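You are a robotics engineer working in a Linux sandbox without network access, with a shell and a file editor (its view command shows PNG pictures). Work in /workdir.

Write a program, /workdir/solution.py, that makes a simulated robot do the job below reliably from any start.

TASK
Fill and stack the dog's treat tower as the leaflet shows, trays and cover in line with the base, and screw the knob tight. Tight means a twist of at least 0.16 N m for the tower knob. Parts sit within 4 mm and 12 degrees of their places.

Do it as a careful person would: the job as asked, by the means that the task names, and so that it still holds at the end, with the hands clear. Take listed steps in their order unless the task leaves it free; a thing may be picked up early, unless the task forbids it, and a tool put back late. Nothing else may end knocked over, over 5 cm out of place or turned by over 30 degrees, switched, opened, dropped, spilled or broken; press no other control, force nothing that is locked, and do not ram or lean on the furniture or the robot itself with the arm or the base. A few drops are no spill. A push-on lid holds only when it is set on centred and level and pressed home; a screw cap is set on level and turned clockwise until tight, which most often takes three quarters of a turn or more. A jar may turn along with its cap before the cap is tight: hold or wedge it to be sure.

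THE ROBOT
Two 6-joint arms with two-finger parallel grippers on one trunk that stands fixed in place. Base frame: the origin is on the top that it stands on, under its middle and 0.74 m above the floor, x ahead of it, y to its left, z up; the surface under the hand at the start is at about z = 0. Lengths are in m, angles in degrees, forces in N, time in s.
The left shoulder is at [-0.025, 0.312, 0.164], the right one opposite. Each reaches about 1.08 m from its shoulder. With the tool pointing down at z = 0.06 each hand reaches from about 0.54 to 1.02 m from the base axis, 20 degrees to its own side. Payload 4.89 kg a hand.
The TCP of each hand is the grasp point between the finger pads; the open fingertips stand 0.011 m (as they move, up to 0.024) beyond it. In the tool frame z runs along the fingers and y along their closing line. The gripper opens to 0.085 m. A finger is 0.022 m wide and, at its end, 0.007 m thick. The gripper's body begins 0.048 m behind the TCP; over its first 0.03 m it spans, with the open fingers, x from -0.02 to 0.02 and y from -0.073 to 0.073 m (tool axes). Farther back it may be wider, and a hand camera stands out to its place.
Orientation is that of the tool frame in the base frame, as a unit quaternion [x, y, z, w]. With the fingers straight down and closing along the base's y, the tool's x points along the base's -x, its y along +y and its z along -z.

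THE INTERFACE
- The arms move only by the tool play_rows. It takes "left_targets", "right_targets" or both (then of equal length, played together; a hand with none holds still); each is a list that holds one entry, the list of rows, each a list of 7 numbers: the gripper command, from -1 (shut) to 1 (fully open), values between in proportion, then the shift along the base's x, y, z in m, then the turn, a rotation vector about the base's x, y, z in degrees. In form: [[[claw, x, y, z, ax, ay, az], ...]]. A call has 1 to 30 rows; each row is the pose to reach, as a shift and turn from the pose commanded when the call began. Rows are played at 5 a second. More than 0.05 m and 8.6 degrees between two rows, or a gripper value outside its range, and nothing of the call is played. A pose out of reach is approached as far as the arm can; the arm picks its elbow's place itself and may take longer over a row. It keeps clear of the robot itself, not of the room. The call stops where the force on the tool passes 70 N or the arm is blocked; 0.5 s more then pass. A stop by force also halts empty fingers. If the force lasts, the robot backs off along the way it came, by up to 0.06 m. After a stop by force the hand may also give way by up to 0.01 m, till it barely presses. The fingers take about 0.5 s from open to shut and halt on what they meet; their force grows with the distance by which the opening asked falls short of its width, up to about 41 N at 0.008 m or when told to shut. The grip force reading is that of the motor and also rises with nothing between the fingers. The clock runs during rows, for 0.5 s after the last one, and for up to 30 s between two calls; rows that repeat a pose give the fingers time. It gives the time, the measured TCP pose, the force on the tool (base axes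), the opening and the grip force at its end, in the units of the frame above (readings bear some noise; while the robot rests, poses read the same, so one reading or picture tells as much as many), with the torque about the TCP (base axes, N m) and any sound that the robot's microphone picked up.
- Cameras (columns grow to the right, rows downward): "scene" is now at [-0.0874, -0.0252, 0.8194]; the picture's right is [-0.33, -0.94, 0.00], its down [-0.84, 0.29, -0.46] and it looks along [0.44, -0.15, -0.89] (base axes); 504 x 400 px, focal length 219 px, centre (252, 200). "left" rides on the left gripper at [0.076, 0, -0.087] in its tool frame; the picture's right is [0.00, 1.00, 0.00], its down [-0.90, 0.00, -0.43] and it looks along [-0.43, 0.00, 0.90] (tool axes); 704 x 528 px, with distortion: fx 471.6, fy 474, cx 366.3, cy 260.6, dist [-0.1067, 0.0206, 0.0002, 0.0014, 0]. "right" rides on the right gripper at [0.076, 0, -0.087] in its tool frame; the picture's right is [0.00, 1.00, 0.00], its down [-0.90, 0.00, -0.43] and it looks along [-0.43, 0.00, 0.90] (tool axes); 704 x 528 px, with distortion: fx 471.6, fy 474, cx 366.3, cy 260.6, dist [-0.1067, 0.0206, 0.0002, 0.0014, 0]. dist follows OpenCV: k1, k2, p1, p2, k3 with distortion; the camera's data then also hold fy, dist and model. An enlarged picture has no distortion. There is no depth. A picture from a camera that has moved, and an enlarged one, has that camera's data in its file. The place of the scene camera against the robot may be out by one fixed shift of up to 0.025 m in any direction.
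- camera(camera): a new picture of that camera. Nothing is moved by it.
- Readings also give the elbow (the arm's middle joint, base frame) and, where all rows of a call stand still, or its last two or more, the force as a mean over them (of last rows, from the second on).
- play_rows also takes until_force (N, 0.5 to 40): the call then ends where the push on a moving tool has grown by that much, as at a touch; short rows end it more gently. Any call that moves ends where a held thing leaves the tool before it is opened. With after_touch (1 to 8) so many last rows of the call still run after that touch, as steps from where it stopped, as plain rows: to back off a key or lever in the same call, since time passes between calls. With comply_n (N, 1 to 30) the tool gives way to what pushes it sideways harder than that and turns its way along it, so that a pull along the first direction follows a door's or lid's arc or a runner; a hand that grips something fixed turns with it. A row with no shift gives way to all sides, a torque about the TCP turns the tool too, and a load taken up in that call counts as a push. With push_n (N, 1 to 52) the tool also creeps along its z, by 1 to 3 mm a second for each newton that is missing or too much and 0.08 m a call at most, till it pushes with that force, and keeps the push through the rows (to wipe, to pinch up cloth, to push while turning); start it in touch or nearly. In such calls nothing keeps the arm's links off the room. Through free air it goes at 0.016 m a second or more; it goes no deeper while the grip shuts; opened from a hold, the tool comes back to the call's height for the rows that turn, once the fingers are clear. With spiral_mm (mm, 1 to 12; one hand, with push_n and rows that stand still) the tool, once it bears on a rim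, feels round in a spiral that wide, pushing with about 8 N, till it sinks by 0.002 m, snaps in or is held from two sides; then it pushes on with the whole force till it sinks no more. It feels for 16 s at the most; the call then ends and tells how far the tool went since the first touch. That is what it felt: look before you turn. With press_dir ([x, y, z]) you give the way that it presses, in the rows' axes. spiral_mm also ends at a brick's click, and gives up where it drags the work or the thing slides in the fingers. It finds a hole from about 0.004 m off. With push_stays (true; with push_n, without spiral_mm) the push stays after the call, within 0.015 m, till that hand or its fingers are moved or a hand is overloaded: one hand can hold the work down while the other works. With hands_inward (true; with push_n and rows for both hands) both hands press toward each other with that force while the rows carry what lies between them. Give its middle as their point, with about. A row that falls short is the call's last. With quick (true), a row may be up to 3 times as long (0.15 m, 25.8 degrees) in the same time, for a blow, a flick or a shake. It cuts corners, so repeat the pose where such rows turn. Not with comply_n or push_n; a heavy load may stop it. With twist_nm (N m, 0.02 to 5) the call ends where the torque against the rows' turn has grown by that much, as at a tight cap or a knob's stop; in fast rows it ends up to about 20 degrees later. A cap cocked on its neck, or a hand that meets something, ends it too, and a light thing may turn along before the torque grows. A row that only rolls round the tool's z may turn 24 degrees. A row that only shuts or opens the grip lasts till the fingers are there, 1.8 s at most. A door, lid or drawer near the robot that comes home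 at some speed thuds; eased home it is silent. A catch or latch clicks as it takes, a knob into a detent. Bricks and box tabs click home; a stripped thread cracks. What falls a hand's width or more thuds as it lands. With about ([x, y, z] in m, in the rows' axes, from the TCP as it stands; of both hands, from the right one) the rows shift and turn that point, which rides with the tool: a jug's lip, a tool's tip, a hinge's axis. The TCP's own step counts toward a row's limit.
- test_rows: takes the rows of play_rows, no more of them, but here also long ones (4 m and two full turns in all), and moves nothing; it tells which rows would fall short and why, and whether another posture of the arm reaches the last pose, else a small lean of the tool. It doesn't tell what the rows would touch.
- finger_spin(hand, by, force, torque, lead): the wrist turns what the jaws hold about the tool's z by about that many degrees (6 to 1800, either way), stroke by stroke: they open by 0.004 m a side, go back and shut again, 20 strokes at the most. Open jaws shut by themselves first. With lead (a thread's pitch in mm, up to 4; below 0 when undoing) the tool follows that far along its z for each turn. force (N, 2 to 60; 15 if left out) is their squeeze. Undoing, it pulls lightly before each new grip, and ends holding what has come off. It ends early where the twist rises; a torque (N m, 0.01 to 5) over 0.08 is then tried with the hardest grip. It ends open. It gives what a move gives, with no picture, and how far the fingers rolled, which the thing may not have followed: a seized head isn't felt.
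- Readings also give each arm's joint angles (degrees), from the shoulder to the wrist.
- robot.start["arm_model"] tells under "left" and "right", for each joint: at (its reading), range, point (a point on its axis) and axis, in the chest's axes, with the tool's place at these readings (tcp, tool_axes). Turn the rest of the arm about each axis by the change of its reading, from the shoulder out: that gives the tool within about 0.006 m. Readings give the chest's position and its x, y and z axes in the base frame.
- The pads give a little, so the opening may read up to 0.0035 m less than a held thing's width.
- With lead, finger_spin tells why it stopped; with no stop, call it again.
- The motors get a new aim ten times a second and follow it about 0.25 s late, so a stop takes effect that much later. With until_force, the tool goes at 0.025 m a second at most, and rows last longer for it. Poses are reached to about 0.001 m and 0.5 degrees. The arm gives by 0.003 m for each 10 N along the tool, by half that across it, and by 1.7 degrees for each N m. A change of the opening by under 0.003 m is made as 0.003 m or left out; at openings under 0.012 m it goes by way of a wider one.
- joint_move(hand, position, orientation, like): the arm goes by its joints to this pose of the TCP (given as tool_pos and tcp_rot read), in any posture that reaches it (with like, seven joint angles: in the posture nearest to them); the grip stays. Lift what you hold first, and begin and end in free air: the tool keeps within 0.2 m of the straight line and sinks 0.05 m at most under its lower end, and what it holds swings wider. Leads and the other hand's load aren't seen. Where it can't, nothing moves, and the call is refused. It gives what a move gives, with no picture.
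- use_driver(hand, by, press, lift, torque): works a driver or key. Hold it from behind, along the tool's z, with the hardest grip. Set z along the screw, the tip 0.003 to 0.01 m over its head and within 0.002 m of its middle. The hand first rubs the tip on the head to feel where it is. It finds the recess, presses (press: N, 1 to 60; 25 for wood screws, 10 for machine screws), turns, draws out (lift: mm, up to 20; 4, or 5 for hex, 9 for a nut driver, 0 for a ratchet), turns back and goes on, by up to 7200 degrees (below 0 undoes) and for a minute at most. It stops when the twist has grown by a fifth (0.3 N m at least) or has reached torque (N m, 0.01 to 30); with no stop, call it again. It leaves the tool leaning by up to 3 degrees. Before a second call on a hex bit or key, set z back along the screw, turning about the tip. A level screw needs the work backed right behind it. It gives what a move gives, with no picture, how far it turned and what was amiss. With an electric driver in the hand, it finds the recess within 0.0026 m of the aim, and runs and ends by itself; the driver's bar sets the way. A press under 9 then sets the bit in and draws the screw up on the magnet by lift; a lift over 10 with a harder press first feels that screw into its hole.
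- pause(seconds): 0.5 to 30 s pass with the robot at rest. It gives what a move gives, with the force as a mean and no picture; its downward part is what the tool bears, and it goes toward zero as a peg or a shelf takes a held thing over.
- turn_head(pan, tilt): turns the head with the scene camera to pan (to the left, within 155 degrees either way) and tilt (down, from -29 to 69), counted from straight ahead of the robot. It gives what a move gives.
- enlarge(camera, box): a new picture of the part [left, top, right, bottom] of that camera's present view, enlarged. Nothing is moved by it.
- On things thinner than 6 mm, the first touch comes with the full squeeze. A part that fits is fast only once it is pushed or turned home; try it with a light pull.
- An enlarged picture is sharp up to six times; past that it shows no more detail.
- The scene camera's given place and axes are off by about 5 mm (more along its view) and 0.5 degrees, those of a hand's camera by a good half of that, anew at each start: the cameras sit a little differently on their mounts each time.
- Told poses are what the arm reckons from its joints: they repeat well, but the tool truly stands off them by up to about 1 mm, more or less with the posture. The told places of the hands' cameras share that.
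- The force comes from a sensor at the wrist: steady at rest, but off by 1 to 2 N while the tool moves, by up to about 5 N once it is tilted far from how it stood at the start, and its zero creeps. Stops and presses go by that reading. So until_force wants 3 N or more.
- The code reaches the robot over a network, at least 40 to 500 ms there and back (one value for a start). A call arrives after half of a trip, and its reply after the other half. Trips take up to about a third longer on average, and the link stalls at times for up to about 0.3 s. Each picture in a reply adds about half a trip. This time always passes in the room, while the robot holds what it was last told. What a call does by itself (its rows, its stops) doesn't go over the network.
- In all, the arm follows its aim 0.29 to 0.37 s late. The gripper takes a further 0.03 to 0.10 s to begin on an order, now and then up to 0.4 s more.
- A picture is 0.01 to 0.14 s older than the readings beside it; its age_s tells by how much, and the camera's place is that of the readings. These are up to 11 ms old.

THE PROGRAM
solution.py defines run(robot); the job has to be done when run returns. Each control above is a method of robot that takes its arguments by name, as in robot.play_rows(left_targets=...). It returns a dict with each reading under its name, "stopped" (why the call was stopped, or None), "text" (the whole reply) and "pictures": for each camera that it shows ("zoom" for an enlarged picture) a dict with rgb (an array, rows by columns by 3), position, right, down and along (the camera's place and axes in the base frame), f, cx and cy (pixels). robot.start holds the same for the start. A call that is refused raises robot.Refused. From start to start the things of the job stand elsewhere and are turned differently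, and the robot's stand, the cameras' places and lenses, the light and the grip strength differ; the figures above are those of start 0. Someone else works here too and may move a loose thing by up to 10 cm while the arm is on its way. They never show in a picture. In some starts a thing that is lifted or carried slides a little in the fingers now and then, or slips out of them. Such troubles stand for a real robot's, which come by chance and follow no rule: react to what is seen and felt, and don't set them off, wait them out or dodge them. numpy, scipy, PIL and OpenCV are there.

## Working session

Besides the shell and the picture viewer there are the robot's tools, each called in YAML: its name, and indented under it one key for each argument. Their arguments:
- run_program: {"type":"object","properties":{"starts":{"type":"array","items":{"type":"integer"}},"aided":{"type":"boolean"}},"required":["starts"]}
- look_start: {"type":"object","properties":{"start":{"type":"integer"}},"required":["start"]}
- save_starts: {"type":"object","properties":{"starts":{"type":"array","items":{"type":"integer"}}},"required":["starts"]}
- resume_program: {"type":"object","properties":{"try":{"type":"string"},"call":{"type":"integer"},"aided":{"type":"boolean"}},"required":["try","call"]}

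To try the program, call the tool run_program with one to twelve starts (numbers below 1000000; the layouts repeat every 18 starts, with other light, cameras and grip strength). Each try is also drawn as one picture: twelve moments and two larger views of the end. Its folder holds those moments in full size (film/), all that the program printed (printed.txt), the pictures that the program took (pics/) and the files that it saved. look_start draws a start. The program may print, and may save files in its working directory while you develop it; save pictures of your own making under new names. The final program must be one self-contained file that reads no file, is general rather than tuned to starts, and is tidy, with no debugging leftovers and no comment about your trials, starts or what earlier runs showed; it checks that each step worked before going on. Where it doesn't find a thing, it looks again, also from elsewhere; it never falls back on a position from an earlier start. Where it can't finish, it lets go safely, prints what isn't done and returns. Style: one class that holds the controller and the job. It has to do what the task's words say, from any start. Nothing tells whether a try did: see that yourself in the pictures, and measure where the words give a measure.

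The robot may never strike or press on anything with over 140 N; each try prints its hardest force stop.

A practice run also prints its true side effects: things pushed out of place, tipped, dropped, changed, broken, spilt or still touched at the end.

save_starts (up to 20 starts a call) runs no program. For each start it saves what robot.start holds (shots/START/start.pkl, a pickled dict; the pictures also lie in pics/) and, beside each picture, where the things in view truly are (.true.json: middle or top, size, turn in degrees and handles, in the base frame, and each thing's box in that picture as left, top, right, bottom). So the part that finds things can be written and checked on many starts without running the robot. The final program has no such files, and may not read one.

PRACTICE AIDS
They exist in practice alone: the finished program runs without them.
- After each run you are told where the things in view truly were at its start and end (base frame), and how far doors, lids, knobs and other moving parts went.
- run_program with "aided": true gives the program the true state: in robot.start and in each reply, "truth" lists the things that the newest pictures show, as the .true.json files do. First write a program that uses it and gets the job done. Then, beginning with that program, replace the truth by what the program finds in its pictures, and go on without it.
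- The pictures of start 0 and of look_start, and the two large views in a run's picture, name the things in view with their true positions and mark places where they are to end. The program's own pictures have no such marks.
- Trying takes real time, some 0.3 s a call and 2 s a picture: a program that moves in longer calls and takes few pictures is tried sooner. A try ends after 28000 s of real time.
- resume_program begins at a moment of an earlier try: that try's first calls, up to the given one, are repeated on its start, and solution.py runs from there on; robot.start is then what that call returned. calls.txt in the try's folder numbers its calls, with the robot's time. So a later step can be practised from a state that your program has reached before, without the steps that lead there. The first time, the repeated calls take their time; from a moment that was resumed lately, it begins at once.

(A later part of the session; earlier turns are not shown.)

```bash
cd /workdir && cat src/6_job.py; cat harness.py; cat exp4.py
```

```text
    # ---------------------------------------------------------------- the job

    def steps(self):
        """The leaflet's steps, each with the part's place in the base's frame."""
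        steps, z = [], SIZE["base"][2]

        def add(kind, colour, place, tray=None):
            steps.append(SimpleNamespace(kind=kind, colour=colour, place=place, found=place, tray=tray, failed=[]))
            return steps[-1]

        for tray_colour, treat_colour in LAYERS:
            tray = add("tray", tray_colour, self.pose(z=z))
            z += SIZE["tray"][2]
            for x in (-POCKET_X, POCKET_X):
                add("treat", treat_colour, self.pose(x, 0, z - POCKET_DEPTH), tray)
        for kind, colour in (("cover", "orange"), ("washer", "white"), ("knob", "red")):
            add(kind, colour, self.pose(z=z))
            z += SIZE[kind][2]
        return steps

    def find(self, step):
        """The loose parts for a step. If the scene camera shows none, the hand cameras search."""
        near = step.failed[-1].source if step.failed else self.base
        return self.among(self.loose, step) or [
            SimpleNamespace(kind=step.kind, colour=step.colour, pose=self.sweep(step.kind, step.colour, near))]

    def placed(self, view, step):
        """The pose of a step's part, if the picture shows it on the post or in its pocket; else None."""
        place, blockers = self.base @ step.place, self.tower_boxes()[2:] + self.load_boxes()
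        if step.kind == "knob":
            fits = [self.fit([view], "knob", place @ self.pose(z=z, yaw=yaw), 0.003, ON_POST)
                    for z, yaw in product((0, 0.004, 0.008, 0.012), (0, 15, 30))]
            best = max(filter(None, fits), key=lambda fit: fit.score, default=None)
            seen = best.pose if best and best.score > FAIR_FIT and self.suits(view, best, step.colour) else None
        else:
            seen = self.spot(view, step.kind, step.colour, self.base @ step.found, 0.01, blockers)
        if seen is None or self.apart(seen, place) > 0.008:
            return None
        step.found = np.linalg.inv(self.base) @ seen
        error = np.linalg.inv(place) @ seen
        self.note("placed", step.kind, error[:3, 3] * 1e3, self.yaw(error), part=(step.kind, seen))
        return seen

    def in_line(self, step, seen):
        return step.kind == "treat" or abs(self.wrap(self.yaw(seen) - self.yaw(self.base), SYMMETRY[step.kind])) < 3

    def move_aside(self, part, failed):
        """Lays a part on a free place of the table, the right way up if that can be done. Returns whether it is moved."""
        place = self.free_place(part)
        ways = [(place, GRIPS.get(part.kind, []) + SPARE_GRIPS.get(part.kind, []))]
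        if part.kind in TOPPLE:
            tilt, grip = TOPPLE[part.kind]
            ways = [(place @ self.pose(yaw=yaw) @ self.nudge(tilt), [grip]) for yaw in (0, 180)] + ways
        plan = next(filter(None, (self.choose([part], target, grips, failed) for target, grips in ways)), None)
        if plan is not None:
            self.take(plan)
            self.set_down(plan.target)
            self.let_go(0.03)
            part.pose = plan.target
        return plan is not None

    def put_right(self, step):
        """Moves a step's part aside if, where it was last handled, it lies aslant, on its side or on top of something."""
        for part in self.look_round(step, self.level(self.site)[:3, 3]):
            odd = part.kind != step.kind or self.distance(part.kind, part.pose, self.level(part.pose)) > 0.006
            mistaken = [other for other in self.among(self.loose, step) if self.apart(other.pose, part.pose) < 0.025]
            self.note("round", part.kind, round(part.score, 2), bool(odd), len(mistaken), self.missing(step), part.pose[:3, 3] * 1e3, float(np.degrees(np.arccos(min(part.pose[2, 2], 1)))), part=(part.kind, part.pose))
            if odd and (mistaken or self.missing(step)):
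                known, self.loose = self.loose, [other for other in self.loose if all(other is not one for one in mistaken)]
                if self.move_aside(part, step.failed):
                    raise self.Trouble(f"the {step.colour} {step.kind} didn't lie flat on the table")
                self.loose = known

    def bring(self, step, parts):
        """Takes one of the parts to a step's place, and returns where it is seen then."""
        target = self.base @ step.place
        plan = self.choose(parts, target, GRIPS[step.kind], step.failed)
        if plan is None and self.move_aside(parts[0], step.failed):
            plan = self.choose(parts[:1], target, GRIPS[step.kind], step.failed)
        if plan is None:
            raise self.Trouble(f"no hand can take the {step.colour} {step.kind} to its place")
        self.take(plan)
        place = self.carry(plan)
        if step.kind == "knob":
            self.start_thread(place)
        elif step.kind == "treat":
            self.drop_in(place, step.tray)
        else:
            self.thread(place)
        self.let_go()
        seen = self.placed(self.look(self.hand), step)
        if seen is None or not (step.kind == "knob" or self.in_line(step, seen)):
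            raise self.Trouble(f"the {step.colour} {step.kind} is not in its place")
        return seen

    def do(self, step, again):
        """Does one of the leaflet's steps. After a trouble, it first looks how things stand."""
        seen = None
        if again:
            if step.tray is None:
                self.base = self.level(self.sweep("base", "grey", self.base))
            else:
                self.do(step.tray, again)
            view = self.look_down((self.base @ step.place)[:3, 3])
            self.measure_base(view)
            seen = self.placed(view, step)
            if seen is None:
                self.survey()
                self.put_right(step)
        if seen is None:
            seen = self.bring(step, self.find(step))
        elif step.kind != "knob" and not self.in_line(step, seen):
            seen = self.bring(step, [SimpleNamespace(kind=step.kind, colour=step.colour, pose=seen)])
        if step.kind == "knob":
            self.tighten(step, seen)

    def withdraw(self):
        """Sets down what the working hand holds, and lifts the hand away."""
        if self.holding():
            try:
                self.set_down(self.held.source)
            except self.Trouble:
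                self.lower(self.hand, self.level(self.tool(self.hand) @ self.held.pose) @ np.linalg.inv(self.held.pose), 5)
        self.let_go()

    def persist(self, action):
        """Does an action, and tries it anew after a trouble."""
        for attempt in range(TRIES):
            try:
                return action(attempt > 0)
            except (self.Trouble, self.robot.Refused) as trouble:
                self.note("TROUBLE", trouble, self.width(self.hand) * 1e3, self.tool(self.hand)[:3, 3] * 1e3)
                self.look(self.hand)
                self.withdraw()
                if attempt == TRIES - 1:
                    raise

    def note(self, *words, part=None):
        pass

    def build(self):
        while self.todo:
            step = self.todo[0]
            if step.kind in ("tray", "cover"):
                self.height = step.place[2, 3] + SIZE[step.kind][2]
            self.persist(lambda again: self.do(step, again))
            self.todo.pop(0)

    def run(self):
        self.state = self.robot.turn_head(pan=0, tilt=62)
        for hand in SIDE:
            self.slide(hand, self.raised(self.tool(hand), max(0.45 - self.tool(hand)[2, 3], 0)), 0.04)
            self.rest[hand] = self.tool(hand)
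        try:
            self.persist(lambda again: self.get_bearings())
            self.build()
            self.persist(lambda again: self.park_both())
        except (self.Trouble, self.robot.Refused) as trouble:
            print(f"Stopped because {trouble}.")
        if self.todo:
            print("Not done:", ", ".join(f"{step.colour} {step.kind}" for step in self.todo))
        else:
            print("The tower is filled and stacked, and its knob is tight.")


def run(robot):
    TreatTower(robot).run()
import sys,os,time,pickle,traceback; sys.path.insert(0,'/workdir')
from tower import *
np.set_printoptions(precision=1,suppress=True,linewidth=200)
class Spy:
    def __init__(s,r): s._r=r; s.start=r.start; s.Refused=r.Refused; s.n=0; s.t=0; s.truth=None; s.shots=[]
    def __getattr__(s,name):
        f=getattr(s._r,name)
        def g(**k):
            r=f(**k); s.n+=1; s.t=r.get('time_s',s.t)
            if r.get('truth') and r.get('pictures') and 'zoom' not in r['pictures']: s.truth=r['truth']
            return r
        return g
class Dev(TreatTower):
    def note(self,*w,part=None):
        w=['%.2f'%x if isinstance(x,float) else str(tuple(round(float(y),3) if not isinstance(y,str) else y for y in x)) if isinstance(x,tuple) else str(x) for x in w]
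        if part and self.robot.truth:
            k,P=part; c=self.apply(P,[(0,0,SIZE[k][2]/2 if k!='base' else 0.0765)])[0]
            ts=[t for t in self.robot.truth if k.split()[-1] in t['name']]
            if ts:
                t=min(ts,key=lambda t:np.linalg.norm(c-t['centre']))
                w.append('| err %s %.1f'%((c-t['centre'])*1e3,self.wrap(self.yaw(P)-t['yaw'],SYMMETRY[k])))
        with open('log.txt','a') as f: f.write('%d %.0fs c%.0f '%(self.robot.n,self.robot.t,time.process_time())+' '.join(w)+'\n')
    def look(self,camera):
        v=super().look(camera)
        self.robot.shots.append(dict(n=self.robot.n,camera=camera,pose=v.pose,told=v.told,fingers=v.own,matrix=v.matrix,dist=v.dist,base=self.base,height=self.height,
            held=None if self.held is None else dict(vars(self.held)),tool=self.tool(camera) if camera in SIDE else None,truth=self.robot.truth))
        return v
    def snap(self,tag):
        import copy
        self.saves=getattr(self,'saves',{}); self.saves[self.robot.n]=copy.deepcopy({k:v for k,v in vars(self).items() if k not in('robot','state','outlines','saves')})
        self.note('SNAP',tag)
    def do(self,step,again):
        if not again: self.snap(step.colour+' '+step.kind)
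        return super().do(step,again)
    drop_at=None; drops=0
    def carry(self,plan):
        S=int(os.getcwd().split('start')[-1]) if 'start' in os.getcwd() else int(os.environ.get('S',0))
        if not hasattr(self,'dr'): self.dr=np.random.default_rng(S)
        self.drop_at=int(self.dr.integers(8,45)) if 1000<=S<5000 and self.dr.uniform()<0.4 and len(self.todo[0].failed)<2 else None
        return super().carry(plan)
    def play(self,hand,tools,**o):
        if self.drop_at is not None and self.held is not None and not o and self.opening[hand]==0:
            k=self.drop_at; self.drop_at-=len(tools)
            if self.drop_at<0:
                self.drop_at=None
                if k: super().play(hand,tools[:k])
                P=self.tool(hand)@self.held.pose
                self.grip(hand,self.width(hand)+0.005); self.grip(hand,0.0); self.look(hand)
                ts=[(t['name'],t['centre'],t['yaw'],t['tilt']) for t in self.robot.truth if self.held.kind in t['name'] and (self.held.colour in t['name'] or self.held.kind in('knob','washer'))]
                self.note('DROP',self.held.kind,P[:3,3]*1e3,'rel base',(np.linalg.inv(self.base)@P)[:2,3]*1e3,'h %.3f'%self.height,ts)
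                return 'dropped'
        return super().play(hand,tools,**o)
    def resumed(self): self.build(); self.park_both()
    def dump(self):
        keep={k:v for k,v in vars(self).items() if k not in('robot','state','outlines','saves')}
        pickle.dump(dict(shots=self.robot.shots,me=keep,saves=getattr(self,'saves',None)),open('dev.pkl','wb'))
def run(robot):
    T=Dev(Spy(robot))
    try:
        if robot.start['time_s']>1:
            import glob
            r,n=open('/workdir/resume.txt').read().split()[:2]
            D=pickle.load(open(f'/workdir/runs/{r}/dev.pkl','rb'))
            T.robot.n=int(n); vars(T).update(D['saves'][int(n)]); T.resumed()
        else: T.run()
    except Exception: 
        T.note(traceback.format_exc()); print(traceback.format_exc().splitlines()[-1])
    T.dump()
import sys; sys.path.insert(0,'/workdir')
import harness
from harness import *
def build(T):
    R=T.robot; S=int(os.getcwd().split('start')[-1])
    trays=[s for s in T.todo if s.kind=='tray']; cols=[s.colour for s in trays]
    for i in range(2):
        st=trays[i]; st.colour=cols[(S+2*i)%4]
        for j in range(2,4): trays[j].colour=[c for c in cols if c not in (cols[S%4],cols[(S+2)%4])][j-2]
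    for st in trays[:2]:
        T.height=st.place[2,3]+SIZE['tray'][2]
        part=T.among(T.loose,st)[0]
        for k in range(2):
            try:
                part.kind='upturned tray'; T.move_aside(part,[]); T.loose.append(part); T.look(T.hand)
                T.note('FLIPPED',part.pose[:3,3]*1e3,[(t['centre'],t['yaw'],t['tilt']) for t in R.truth if st.colour in t['name'] and 'tray' in t['name']])
                if part.pose[2,3]>0.05: break
            except (T.Trouble,R.Refused) as e:
                T.note('TROUBLE0',e); T.withdraw(); break
        T.survey()
        T.persist(lambda again:T.do(st,again)); T.todo.remove(st)
        T.note('DONE',[(t['centre'],t['yaw'],t['tilt']) for t in R.truth if st.colour in t['name'] and 'tray' in t['name']])
    T.todo=[]
harness.Dev.build=build
```

```bash
cd /workdir && cat src/3_see.py
```

```text
    # ---------------------------------------------------------------- seeing

    @staticmethod
    def outline(kind):
        """Points on a part's edges, with their outward normals and the radius to which the edge is rounded.

        An edge with facing 1 shows only from in front of its wall, and one with -1 only from behind it."""
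        def oval(x, y, a, b, step):
            angles = np.linspace(0, 2 * np.pi, max(10, int(np.pi * (a + b) / step)), endpoint=False)
            normals = np.c_[np.cos(angles) / a, np.sin(angles) / b]
            return np.c_[x + a * np.cos(angles), y + b * np.sin(angles), normals / np.linalg.norm(normals, axis=1)[:, None]]

        def oblong(x, a, b, step, corner):
            us, vs = (np.linspace(corner - half, half - corner, int(2 * half / step)) for half in (a, b))
            return np.array([(x + u, side * b, 0, side) for u in us for side in (-1, 1)]
                            + [(x + side * a, v, side, 0) for v in vs for side in (-1, 1)])

        def bone(x, y, radius, waist, step):
            centres = np.array([(i * x, j * y) for i in (-1, 1) for j in (-1, 1)])
            lobes = np.concatenate([oval(*centre, radius, radius, step) for centre in centres])
            rim = np.concatenate([oblong(0, x, waist, step, 0), lobes[np.any(np.abs(lobes[:, :2]) > (x, waist), 1)]])
            return rim[np.linalg.norm(rim[:, None, :2] - centres, axis=2).min(1) > radius - 1e-6]

        top = SIZE[kind][2]
        if kind == "base":
            plate = oblong(0, 0.1145, 0.0546, 0.006, 0.003)
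            marks = [(0, 0.045, 0.0054, 0.005)] + [(i * x, y, 0.0023, 0.003) for i in (-1, 1)
                                                   for x, y in ((0.003, 0.0344), (0.008, 0.0393))]
            paws = np.concatenate([oval(x, j * y, a, b, 0.0015) for x, y, a, b in marks for j in (-1, 1)])
            loops = [(plate, top - 0.006, 0.005, -1), (plate, 0.006, 0.005, 1), (paws, top + 0.0007, 0, 0)]
        else:
            holes = [oval(0, 0, 0.0106, 0.0106, 0.003)]
            if kind == "treat":
                rim, holes, top = bone(0.016, 0.005, 0.0068, 0.0073, 0.0015), [], 0.0153
            elif kind == "upright treat":
                rim, holes, top = oblong(0, 0.0225, 0.0078, 0.0015, 0.001), [], 0.021
            elif kind == "washer":
                rim = oval(0, 0, 0.0188, 0.0188, 0.002)
            elif kind == "knob":
                angles = np.radians(np.arange(0, 360, 5))
                wave = (0.0196 + 0.0012 * np.cos(8 * angles)) * np.exp(1j * angles)
                normals = np.exp(1j * np.angle(np.roll(wave, -1) - np.roll(wave, 1))) * -1j
                rim, holes, top = np.c_[wave.real, wave.imag, normals.real, normals.imag], [], 0.0248
            else:
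                rim = bone(0.085, 0.012, 0.017, 0.0225, 0.003)
                if kind == "tray":
                    holes += [oblong(i * POCKET_X, 0.027, 0.0165, 0.003, 0.003) for i in (-1, 1)]
            foot = oval(0, 0, 0.017, 0.017, 0.003) if kind == "knob" else rim[::2]
            chamfer = 0.0012 if kind == "washer" else 0
            loops = [(rim, top, 0, 0), (foot, 0, 0, 1)] + [(hole, top - chamfer, 0, 0) for hole in holes]
        table = np.concatenate([np.c_[loop[:, :2], [z] * len(loop), loop[:, 2:], [(0, rounding, facing)] * len(loop)]
                                for loop, z, rounding, facing in loops])
        return SimpleNamespace(points=table[:, :3], normals=table[:, 3:6], rounding=table[:, 6], facing=table[:, 7])

    def view(self, picture, camera):
        """A picture with its camera's corrected pose, its colour gradients, and boxes for what of the robot stands in it."""
        told = np.eye(4)
        told[:3, :3] = Rotation.from_matrix(np.c_[picture["right"], picture["down"], picture["along"]]).as_matrix()
        told[:3, 3] = picture["position"]
        tone = cv2.GaussianBlur(np.log(picture["rgb"].astype(np.float32) + 24), (0, 0), 0.8)
        gradient = [cv2.Sobel(tone, cv2.CV_32F, i, 1 - i, scale=0.125) for i in (1, 0)]
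        pose, own = self.pose(*self.scene_shift) @ told, []
        if camera in SIDE:
            pose = self.tool(camera) @ np.linalg.inv(self.told(camera)) @ told @ self.mount[camera]
            shoulder = self.pose(*self.foot[camera], self.joints(camera, self.tool(camera)[None]).heading[0])
            own += [self.box(shoulder, 0.12, 0.12, 0, 0.225), self.box(shoulder @ self.pose(y=SIDE[camera] * 0.13), 0.12, 0.15, 0.105, 0.225)]
            half = self.width(camera) / 2
            tip = np.interp(2 * half, *FINGERTIP)
            for side in (-1, 1):
                own += [self.box(self.tool(camera) @ self.pose(y=side * (half + aside)), length, thickness, tip - back, tip - front)
                            for aside, length, thickness, back, front in ((0.004, 0.024, 0.011, 0.045, -0.001),
                                                                          (0.016, 0.034, 0.036, 0.09, 0.036))]
        return SimpleNamespace(
            rgb=picture["rgb"], tone=tone, gradient=gradient, noise=np.median(np.linalg.norm(gradient[0][::4, ::4], axis=2)),
            told=told, pose=pose, own=own,
            matrix=np.array([[picture["f"], 0, picture["cx"]], [0, picture.get("fy", picture["f"]), picture["cy"]]]),
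            dist=picture.get("dist", np.zeros(5)))

    def look(self, camera):
        return self.view(self.robot.camera(camera=camera)["pictures"][camera], camera)

    @staticmethod
    def project(view, points, camera=None):
        camera = view.pose if camera is None else camera
        local = (points - camera[:3, 3]) @ camera[:3, :3]
        x, y = np.moveaxis(np.clip(local[..., :2] / np.maximum(local[..., 2:], 1e-3), -1.5, 1.5), -1, 0)
        k1, k2, p1, p2, k3 = view.dist
        r = x * x + y * y
        gain = 1 + r * (k1 + r * (k2 + r * k3))
        bent = [x * gain + 2 * p1 * x * y + p2 * (r + 2 * x * x), y * gain + p1 * (r + 2 * y * y) + 2 * p2 * x * y]
        return np.stack(bent, -1) @ view.matrix[:, :2] + view.matrix[:, 2]

    @staticmethod
    def sample(image, pixels):
        return cv2.remap(image, pixels.astype(np.float32), None, cv2.INTER_LINEAR, borderMode=cv2.BORDER_REPLICATE)

    def in_sight(self, view, points, blockers=()):
        """Which points lie in the picture, with neither the robot nor one of the boxes in front of them."""
        pixels = self.project(view, points)
        seen = np.all((pixels > 3) & (pixels < np.array(view.rgb.shape[1::-1]) - 4), -1)
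        for middle, half in (*view.own, *blockers):
            eye = (view.pose[:3, 3] - middle[:3, 3]) @ middle[:3, :3]
            rays = (points - view.pose[:3, 3]) @ middle[:3, :3] + 1e-12
            near, far = (-np.sign(rays) * half - eye) / rays, (np.sign(rays) * half - eye) / rays
            seen &= (near.max(-1) < 0) | (near.max(-1) > np.minimum(far.min(-1), 0.995))
        return seen

    def match_edges(self, view, kind, pose, reach, blockers=()):
        """For each visible point of a part's outline, the picture's edge across it within reach pixels."""
        outline = self.outlines[kind]
        if kind == "base":
            blockers = [*blockers, *self.tower_boxes(pose)[1:]]
        rays = outline.points - self.apply(np.linalg.inv(pose), view.pose[None, :3, 3])
        tangents = np.cross([0, 0, 1], outline.normals)
        across = np.cross(rays, tangents)
        points = outline.points + across * (outline.rounding / np.linalg.norm(across, axis=1))[:, None]
        shown = outline.facing * np.sum(rays * outline.normals, 1) <= 0
        seen = shown & self.in_sight(view, self.apply(pose, points), blockers)
        if seen.sum() < 12:
            return None
        pixels = self.project(view, self.apply(pose, points[seen]))
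        along = self.project(view, self.apply(pose, points[seen] + 0.001 * tangents[seen])) - pixels
        normals = along[:, ::-1] * [1, -1] / np.linalg.norm(along, axis=1)[:, None]
        steps = np.arange(-reach - 0.5, reach + 0.51, 0.5)
        gx, gy = (self.sample(g, pixels[:, None] + steps[:, None] * normals[:, None]) for g in view.gradient)
        nx, ny = normals.T[:, :, None, None]
        strength = np.linalg.norm(gx * nx + gy * ny, axis=2)
        sharp = (strength - 1.5 * np.linalg.norm(gx * ny - gy * nx, axis=2))[:, 1:-1] / view.noise
        before, middle, after = strength[:, :-2], strength[:, 1:-1], strength[:, 2:]
        peaks = (middle > before) & (middle >= after) & (sharp > 1.2)
        merit = peaks * np.clip(sharp, 0, 25) ** 0.5 * np.exp(-0.5 * (steps[1:-1] / (0.6 * reach)) ** 2)
        best = np.arange(len(pixels)), merit.argmax(1)
        curve = np.minimum(before[best] - 2 * middle[best] + after[best], -1e-9)
        offsets = steps[1:-1][best[1]] + 0.25 * np.clip((before[best] - after[best]) / curve, -1, 1)
        weights = peaks[best] * np.clip(sharp[best] / 6, 0, 1) * np.where(outline.facing[seen] > 0, 0.3, 1)
        return SimpleNamespace(view=view, points=points[seen], normals=normals, targets=pixels + offsets[:, None] * normals,
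                               weights=weights, main=outline.facing[seen] <= 0, share=seen.sum() / shown.sum())

    def edge_errors(self, edges, pose, camera=None):
        return np.sum((self.project(edges.view, self.apply(pose, edges.points), camera) - edges.targets) * edges.normals, 1)

    def fit(self, views, kind, guess, reach=0.003, freedom=LYING, blockers=()):
        """Fits a part's outline to the pictures, from a guess that is within about reach metres.

        freedom tells how far, in metres and radians, the part may be off the guess along and about its axes.
        The result has the pose, the share of the outline in sight and the share of that which matches; or it is None."""
        pixel = np.linalg.norm(guess[:3, 3] - views[0].pose[:3, 3]) / views[0].matrix[0, 0]
        freedom, shares = np.array(freedom), np.zeros(7)
        fine = max(1.5, 0.0008 / pixel)

        def misfit(shares):
            pose = guess @ self.nudge(shares[:6] * freedom)
            return np.concatenate([self.edge_errors(edges, pose) for edges in matches]) + shares[6] * SWELL / pixel

        for span in np.geomspace(max(reach / pixel, fine), fine, 5):
            pose = guess @ self.nudge(shares[:6] * freedom)
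            matches = [edges for view in views if (edges := self.match_edges(view, kind, pose, np.ceil(2 * span) / 2, blockers))]
            if not matches:
                return None
            weights = np.concatenate([edges.weights for edges in matches])
            for scale in (0.6 * span, 0.35 * span):
                errors, *nearby = (misfit(shares + step) for step in np.r_[np.zeros((1, 7)), 0.01 * np.eye(7)])
                slopes = (np.array(nearby) - errors) / 0.01
                weighted = slopes * weights / (1 + (errors / scale) ** 2) / (4 * scale**2)
                shares -= np.linalg.solve(weighted @ slopes.T + np.eye(7), weighted @ errors + shares)
        main = np.concatenate([edges.main for edges in matches])
        hits = (np.abs(misfit(shares)) < 0.7 * fine) * np.minimum(2 * weights, 1)
        return SimpleNamespace(kind=kind, pose=guess @ self.nudge(shares[:6] * freedom), points=matches[0].points,
                               score=hits[main].sum() / max(main.sum(), 12), share=sum(edges.share for edges in matches) / len(views))

    def edge_field(self, view, plane, cell, blockers):
        """The picture's edges over a level grid of points, as vectors at twice the angle of their normals."""
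        blur = 0.4 * cell * view.matrix[0, 0] / np.linalg.norm(view.pose[:3, 3] - plane.mean((0, 1)))
        flat = self.sample(cv2.GaussianBlur(view.tone, (0, 0), blur), self.project(view, plane))
        gx, gy = (cv2.Sobel(flat, cv2.CV_32F, i, 1 - i, scale=0.125) for i in (1, 0))
        field = np.sum((gx + 1j * gy) ** 2, 2)
        field *= self.in_sight(view, plane, blockers) / (np.abs(field) + 0.035**2)
        return cv2.GaussianBlur(np.dstack([field.real, field.imag]).astype(np.float32), (0, 0), 0.6)

    def search(self, views, kind, centre, radius, freedom=LYING, blockers=(), rise=0.0, pitch=0.0):
        """The parts of a kind that lie within a square about a point of their underside, or up to rise higher."""
        outline, large = self.outlines[kind], SIZE[kind][0] > 0.1
        cell, layer = 0.0025 if large else 0.002 if rise else 0.0012, 0.005
        points = self.apply(self.pose(pitch=pitch), (outline.points + outline.normals * outline.rounding[:, None])[outline.facing <= 0])
        normals = outline.normals[outline.facing <= 0] @ [1, 1j, 0]
        layers = np.round((points[:, 2].max() - points[:, 2]) / layer).astype(int)
        margin = int(np.linalg.norm(points[:, :2], axis=1).max() / cell) + 3
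        xs = np.arange(-int(radius / cell) - margin, int(radius / cell) + margin + 1) * cell
        heights = np.arange(int(rise / layer), -layers.max() - 1, -1) * layer
        planes = (np.stack(np.broadcast_arrays(xs, xs[:, None], z + points[:, 2].max()), -1) + centre for z in heights)
        fields = [sum(self.edge_field(view, plane, cell, blockers) for view in views) / len(views) for plane in planes]

        best, guesses = -np.inf, 0
        turns = list(product(np.arange(0, 360 if pitch else SYMMETRY[kind], 3 if large else 7.5), range(int(rise / layer) + 1)))
        for index, (yaw, level) in enumerate(turns):
            turn = np.exp(1j * np.radians(yaw))
            cells = np.round(points @ [1, 1j, 0] * turn / cell) + margin * (1 + 1j)
            stencils = np.zeros((layers.max() + 1, 2 * margin + 1, 2 * margin + 1), np.complex64)
            np.add.at(stencils, (layers, cells.imag.astype(int), cells.real.astype(int)), (normals * turn) ** 2 / len(points))
            scores = sum(cv2.matchTemplate(field, np.dstack([stencil.real, stencil.imag]), cv2.TM_CCORR)
                         for field, stencil in zip(fields[level:], stencils))
            best, guesses = np.maximum(best, scores), np.where(scores > best, index, guesses)
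        found = []
        for _ in range(6 if large else 14):
            row, column = np.unravel_index(best.argmax(), best.shape)
            if best[row, column] < 0.13:
                break
            cv2.circle(best, (int(column), int(row)), int(0.02 / cell), 0, -1)
            yaw, level = turns[guesses[row, column]]
            guess = self.pose(*np.add(centre, [xs[column + margin], xs[row + margin], heights[level]]), yaw, pitch)
            part = self.fit(views, kind, guess, 1.6 * cell, freedom, blockers)
            if part is not None and part.score > (0.35 if kind == "base" else GOOD_FIT) and part.share > 0.4:
                found.append(part)
        return found

    def colours(self, view, part, blockers):
        """How unlike a part is to each colour that parts of its size have. Hue counts most, as gloss leaves it alone."""
        def traits(rgb):
            red, green, blue = rgb
            tint = np.array([red - green, (red + green - 2 * blue) / np.sqrt(3)])
            strength = np.linalg.norm(tint) + 0.12 * max(rgb)
            return np.array([*tint / (strength + 0.1 * max(rgb)), 0.2 * np.log(strength + 4), 0.2 * np.log(max(rgb) + 8)])

        spots = {"base": ((0.02, 0.05), (0.06, 0.05), (0.1, 0.05)), "treat": ((0.015, 0.005), (0.005, 0.002)),
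                 "upright treat": ((0.015, 0.003),), "washer": ((0.011, 0.011),), "knob": ((0.007, 0.007),)}.get(part.kind, ((0.093, 0.012), (0.02, 0.014)))
        points = self.apply(part.pose, [(i * x, j * y, SIZE[part.kind][2]) for x, y in spots for i in (-1, 1) for j in (-1, 1)])
        seen = self.in_sight(view, points, blockers)
        choices = {colour: rgb for (kind, colour), rgb in COLOURS.items() if SIZE[kind][0] == SIZE[part.kind][0]}
        if not seen.any():
            return dict.fromkeys(choices, 0.45)
        pixels = self.project(view, points[seen])[:, None] + list(product((-1, 0, 1), repeat=2))
        shown = traits(np.median(self.sample(view.rgb, pixels), (0, 1)))
        trust = 0.6 if part.kind in ("base", "washer") else 1  # Grey and white take on the light's colour.
        return {colour: trust * np.linalg.norm(shown - traits(rgb)) for colour, rgb in choices.items()}
```

```bash
cd /workdir && cat src/4_find.py; cat lg.sh build.sh ed.py
```

```text
    # ---------------------------------------------------------------- finding things

    def map_room(self, view):
        """Finds the table's edges and the leaflet, in a picture that shows the whole table."""
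        cell = 0.005
        xs, ys = np.arange(-0.3, 1.2, cell), np.arange(-1.2, 1.2, cell)
        plane = np.stack(np.broadcast_arrays(xs[:, None], ys, 0.0), -1)
        tone = self.sample(view.tone, self.project(view, plane))
        hue = tone - tone.mean(2, keepdims=True)
        usual = np.median(hue[(xs > 0.15) & (xs < 0.5)][:, np.abs(ys) < 0.3], (0, 1))
        bare = np.linalg.norm(hue - usual, axis=2) < 0.3 * np.linalg.norm(usual)
        bare &= self.in_sight(view, plane)
        for axis, (places, shares) in enumerate(((xs, bare[:, np.abs(ys) < 0.5].mean(1)),
                                                 (ys, bare[(xs > 0.25) & (xs < 0.7)].mean(0)))):
            total, middle = np.cumsum(shares - 0.25), np.searchsorted(places, (0.3, 0.0)[axis])
            self.table[:, axis] = places[total[:middle].argmin()], places[middle + total[middle:].argmax()]

        half = SIZE["leaflet"][0] / 2
        grid = np.stack(np.meshgrid(*[np.arange(-0.28, 0.281, cell)] * 2, indexing="ij"), -1)
        best = 0.5
        for yaw in range(-135, -44, 2):
            along, back = np.moveaxis(grid @ self.pose(yaw=yaw)[:2, :2], -1, 0)
            card = (np.abs(along) < half) & (back > 0) & (back < 0.04)
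            front = (np.abs(along) < half) & (back < 0) & (back > -0.03)
            sides = (np.abs(np.abs(along) - half - 0.035) < 0.025) & (back > 0) & (back < 0.04)
            stencil = (front / front.sum() + sides / sides.sum()) / 2 - card / card.sum()
            scores = cv2.filter2D(bare.astype(np.float32), -1, stencil)
            i, j = np.unravel_index(scores.argmax(), scores.shape)
            if scores[i, j] > best:
                best, self.leaflet = scores[i, j], self.pose(xs[i], ys[j], 0, yaw)

    def scene_tiles(self):
        """Enlarged pictures of the table, each with the middle of the square that it shows."""
        whole = self.look("scene")
        self.map_room(whole)
        tiles = []
        for x in np.arange(0.1, self.table[1, 0], 0.26):
            for y in np.linspace(self.table[0, 1] + 0.15, self.table[1, 1] - 0.15, 5):
                corners = self.project(whole, np.array([(x + i, y + j, 0) for i in (-0.19, 0.19) for j in (-0.21, 0.21)]))
                box = np.clip([corners.min(0), corners.max(0)], 0, whole.rgb.shape[1::-1]).astype(int)
                if np.all(box[1] - box[0] > 30):
                    picture = self.robot.enlarge(camera="scene", box=box.ravel().tolist())["pictures"]["zoom"]
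                    tiles.append((self.view(picture, "scene"), np.array([x, y, 0])))
        return tiles

    def gather(self, tiles, kinds, freedom=LYING):
        """The parts of these kinds that lie on the table in the pictures, each once; the large and sure ones first."""
        seen, parts = [], []
        for (view, centre), kind in product(tiles, kinds):
            blockers = self.fixed_boxes() + ([] if kind == "base" else self.tower_boxes())
            for part in self.search([view], kind, centre, 0.15, freedom, blockers):
                unlike = self.colours(view, part, blockers)
                part.colour = min(unlike, key=unlike.get)
                if (kind, part.colour) in COLOURS and unlike[part.colour] < 0.4:
                    seen.append(part)
        for part in sorted(seen, key=lambda part: -part.score * part.share**0.3 - SIZE[part.kind][0]):
            on_table = np.all((self.table[0] < part.pose[:2, 3]) & (part.pose[:2, 3] < self.table[1]))
            if on_table and not any(self.overlap(part, other) for other in parts):
                parts.append(part)
        return parts

    def overlap(self, a, b):
        """Whether the middle of one part lies within the other."""
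        return any(np.all(np.abs((np.linalg.inv(one.pose) @ two.pose)[:2, 3]) < np.array(SIZE[one.kind][:2]) * 0.45)
                   for one, two in ((a, b), (b, a)))

    def survey(self):
        """Finds the loose parts with the scene camera, and returns its pictures."""
        self.park_both()
        self.loose, tiles = [], self.scene_tiles()
        for part in self.gather(tiles, GRIPS):
            if self.missing(part) and not self.mirage(part):
                self.loose.append(part)
            self.note("  loose", part.kind, part.colour, round(part.score, 2), round(part.share, 2), any(part is p for p in self.loose), part=(part.kind, part.pose))
        return tiles

    def missing(self, like):
        """Whether the steps to come need more such parts than are known to lie on the table."""
        return len(self.among(self.loose, like)) < len(self.among(self.todo, like))

    def mirage(self, part):
        """Whether a near look has shown that no such part lies there."""
        return any(np.linalg.norm((part.pose - other.pose)[:3, 3]) < 0.008 for other in self.among(self.absent, part))

    @staticmethod
    def among(things, like):
        """Those of the things that have the same kind and colour."""
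        return [thing for thing in things if (thing.kind, thing.colour) == (like.kind, like.colour)]

    def hovers(self, point):
        """Makes a hand ready to look down on a point from over the post's height, and returns the poses for that."""
        tools = [self.pose(*point[:2], max(point[2] + 0.12, POST_TOP + 0.06), yaw) @ DOWN for yaw in range(0, 360, 30)]
        for hand in (self.hand, self.other(self.hand)):
            clear = [tool for tool in tools if self.clearance(hand, tool[None], FULL_OPENING, boxes=self.tower_boxes()) > 0.014]
            if clear:
                self.use(hand)
                self.opening[hand] = FULL_OPENING
                return clear
        raise self.Trouble("neither hand gets over the place")

    def look_from(self, tool):
        self.travel(self.hand, tool)
        return self.look(self.hand)

    def look_down(self, point):
        """A hand camera's picture of a point, from the handiest side."""
        tools = self.hovers(point)
        now = self.to_polar(self.hand, self.tool(self.hand))
        return self.look_from(min(tools, key=lambda tool: self.polar_length(now, self.to_polar(self.hand, tool))))

    def look_round(self, step, site):
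        """Finds a step's parts near a site, however they lie, in pictures from three sides. The surest come first."""
        try:
            tools = sorted(self.hovers(site), key=lambda tool: self.joints(self.hand, tool[None]).roll[0])
            views = [self.look_from(tools[len(tools) * sixths // 6]) for sixths in (1, 3, 5)]
        except self.Trouble:
            return []
        tower, seen, parts = self.tower_boxes(), [], []
        shapes = {"treat": (("treat", 0), ("treat", 35), ("upright treat", 0)), "tray": (("upturned tray", 0),)}
        for kind, pitch in shapes.get(step.kind, ((step.kind, 0),)):
            seen += self.search(views, kind, site, 0.12, FALLEN, tower, self.height + 0.01, pitch)
        for part in sorted(seen, key=lambda part: -part.score):
            part.colour = step.colour
            if step.kind == "tray" and any(self.pockets_show(view, part.pose) for view in views):
                part.kind = "tray"
            points = self.apply(part.pose, self.outlines[part.kind].points)
            support = min(points[:, 2].min(), *(self.outside(points, box).min() for box in tower + self.loose_boxes()))
            if (abs(support) < 0.005 and sum(self.suits(view, part, step.colour, tower) for view in views) > 1
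                    and not self.mirage(part) and not any(self.overlap(part, other) for other in parts)):
                parts.append(part)
        return parts

    def sweep(self, kind, colour, near, freedom=LYING):
        """Searches the table with the hand cameras, outward from a pose. Returns the part's pose."""
        xs, ys = (np.linspace(low + 0.1, high - 0.1, int((high - low) / 0.2) + 1) for low, high in self.table.T)
        for place in sorted([near] + [self.pose(x, y) for x, y in product(xs, ys)], key=lambda place: self.apart(place, near)):
            try:
                view = self.look_down([*place[:2, 3], 0.15])
            except self.Trouble:
                continue
            blockers = [] if kind == "base" else self.tower_boxes()
            pose = self.spot(view, kind, colour, self.pose(*place[:2, 3], 0, self.yaw(near)), 0.15, blockers, freedom)
            if pose is not None:
                return pose
        raise self.Trouble(f"the {colour} {kind} is nowhere in sight")

    def like(self, part, pose):
        """Of the poses in which a part looks the same, the one that is turned most like the given one."""
        turn = self.yaw(pose) - self.yaw(part.pose)
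        return part.pose @ self.pose(yaw=turn - self.wrap(turn, SYMMETRY[part.kind]))

    def pockets_show(self, view, pose):
        """Whether a tray in this pose lies the right way up."""
        edges = self.match_edges(view, "tray", pose, 3)
        if edges is None:
            return False
        pockets = np.all(np.abs(np.abs(edges.points[:, :2]) - (POCKET_X, 0)) < (0.03, 0.02), 1)
        return edges.weights[pockets].sum() > 0.4 * pockets.sum()

    def suits(self, view, part, colour, blockers=()):
        unlike = self.colours(view, part, blockers)
        return unlike[colour] < min(0.35, *unlike.values()) + 0.2

    def spot(self, view, kind, colour, pose, radius, blockers=(), freedom=LYING):
        """The pose of the part of that kind and colour that lies nearest to a pose, and at its height; or None."""
        parts = self.search([view], kind, pose[:3, 3], radius, freedom, blockers)
        near = self.fit([view], kind, pose, 0.003, freedom, blockers)
        if near is not None and near.score > FAIR_FIT:
            parts.append(near)
        best = max((part for part in parts if self.suits(view, part, colour, blockers)), default=None,
                   key=lambda part: part.score - 3 * min(self.distance(kind, self.like(part, pose), pose), 0.05))
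        return best and self.like(best, pose)

    def distance(self, kind, a, b):
        """How far a part's outline goes, at the most, from one pose to another."""
        points = self.outlines[kind].points
        return np.linalg.norm(self.apply(a, points) - self.apply(b, points), axis=1).max()

    def calibrate(self, hand):
        """Finds how a hand's camera sits on its mount and how its wrist is off, from pictures of the base from all round."""
        self.use(hand)
        facing = self.joints(hand, (self.raised(self.base, 0.2) @ DOWN)[None]).heading[0]
        stands = ((0.0, 0, 0.22), (0.0, 25, 0.21), (-0.09, -10, 0.12))
        sights = []
        for index, yaw in enumerate(np.linspace(-140, 140, 8)):
            back, lean, height = stands[index % 3]
            tool = self.pose(*self.base[:3, 3], facing + yaw) @ self.pose(x=back, pitch=lean) @ self.pose(z=height) @ DOWN
            if self.clearance(hand, tool[None], FULL_OPENING, boxes=self.tower_boxes()) < 0.015:
                continue
            view = self.look_from(tool)
            base = self.spot(view, "base", "grey", self.base, 0.12, freedom=ROUGH)
            if base is None:
                continue
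            if self.apart(base, self.base) > 0.02:
                raise self.Trouble("the base is not where it was seen")
            self.base = self.level(base)
            sights.append((self.match_edges(view, "base", base, 2.5), self.told(hand)))
        if len(sights) < 4:
            raise self.Trouble(f"the {hand} camera has too few pictures of the base")

        def base_pose(x):
            return self.base @ self.nudge([x[8], x[9], 0, 0, 0, x[10]])

        def errors(x):
            rows = [x[:3] / 0.002, x[3:8] / 0.0035]
            for edges, tool in sights:
                camera = self.bent(hand, tool[None], x[6:8])[0] @ np.linalg.inv(tool) @ edges.view.told @ self.nudge(x)
                rows.append(self.edge_errors(edges, base_pose(x), camera) * edges.weights * edges.main)
            return np.concatenate(rows)

        result = least_squares(errors, np.zeros(11), loss="soft_l1", f_scale=0.4, x_scale=0.001)
        self.note("calib", hand, len(sights), result.x[:3] * 1e3, np.degrees(result.x[3:8]), np.percentile(np.abs(result.fun), 80))
        if np.percentile(np.abs(result.fun), 80) > 1.5:
            raise self.Trouble(f"the {hand} camera's pictures of the base don't agree")
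        self.mount[hand], self.wrist_error[hand], self.base = self.nudge(result.x), result.x[6:8], base_pose(result.x)

    def get_bearings(self):
        """Finds the base and the parts, and takes the error out of all three cameras."""
        self.park_both()
        self.base, self.scene_shift = None, np.zeros(3)
        tiles = self.scene_tiles()
        parts = self.gather(tiles, ("base", "tray", "cover"), ROUGH)
        height = np.median([part.pose[2, 3] for part in parts] or [0])
        eye = tiles[0][0].pose[:3, 3]
        places = [eye + (part.pose[:3, 3] - eye) * (eye[2] - height) / (eye[2] - part.pose[2, 3])
                  for part in parts if part.kind == "base"]
        guess = self.pose(*places[0][:2]) if places else self.pose(*self.table.mean(0))
        self.base = self.level(self.sweep("base", "grey", guess, ROUGH))
        for hand in (self.hand, self.other(self.hand)):
            self.calibrate(hand)
        self.scene_shift = self.base[:3, 3] - places[0] if places else np.array([0, 0, -height])
        self.note("scene", self.scene_shift * 1e3)
        bases = self.gather(self.survey(), ["base"])
        if np.linalg.norm(self.scene_shift) > 0.045 or (bases and self.apart(bases[0].pose, self.base) > 0.008):
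            raise self.Trouble("the base has been moved")

for d in /workdir/runs/$1*; do echo "== $d"; grep -E "${2:-TROUBLE|calib|scene|Error|Trouble}" $d/log.txt | cut -c1-${3:-170}; tail -1 $d/log.txt | cut -c1-120; done
cd /workdir; cat src/*.py > tower.py
import re
def sub(f,a,b):
    s=open(f).read(); assert s.count(a)==1,(f,a,s.count(a)); open(f,'w').write(s.replace(a,b))
def subdef(f,name,new):
    s=open(f).read(); m=re.search(r'    def %s\(self.*?(?=\n\n    def |\n\n    @static|\n\n\ndef |\n\n    # ---|\n*\Z)'%name,s,re.S); assert m,name
    open(f,'w').write(s[:m.start()]+new.strip('\n')+s[m.end():])
```

```bash
cd /workdir && ls runs | tail -30 | tr '\n' ' '; grep -n -i -E "reach" runs/031*/log.txt | cut -c1-200 | head -30; ls runs/031_start85; grep -n -i "reach" runs/031_start85/calls.txt | cut -c1-400 | head
```

```text
029_start65 029_start66 029_start67 029_start68 029_start69 029_start70 029_start71 029_start72 030_start1006 030_start1007 030_start1008 030_start1009 030_start1010 030_start1011 030_start1012 030_start1013 030_start1014 030_start1015 030_start1016 030_start36 031_start73 031_start74 031_start75 031_start76 031_start79 031_start80 031_start82 031_start85 032_start85 033_start85 runs/031_start74/log.txt:27:89 199s c96 TROUBLE0 the right hand didn't get there (out of reach)
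runs/031_start74/log.txt:65:144 324s c141 TROUBLE0 the right hand didn't get there (out of reach)
runs/031_start79/log.txt:25:90 230s c97 TROUBLE0 the left hand didn't get there (out of reach)
runs/031_start79/log.txt:63:145 375s c144 TROUBLE0 the left hand didn't get there (out of reach)
runs/031_start80/log.txt:25:89 220s c97 TROUBLE0 the right hand didn't get there (out of reach)
runs/031_start80/log.txt:63:144 360s c144 TROUBLE0 the right hand didn't get there (out of reach)
runs/031_start85/log.txt:27:89 212s c98 lower out of reach [-1.9  1.1 48.3] [-0.2, -1.5, 0.9]
calls.txt
dev.pkl
film
film.png
log.txt
pics
printed.txt
solution.py
```

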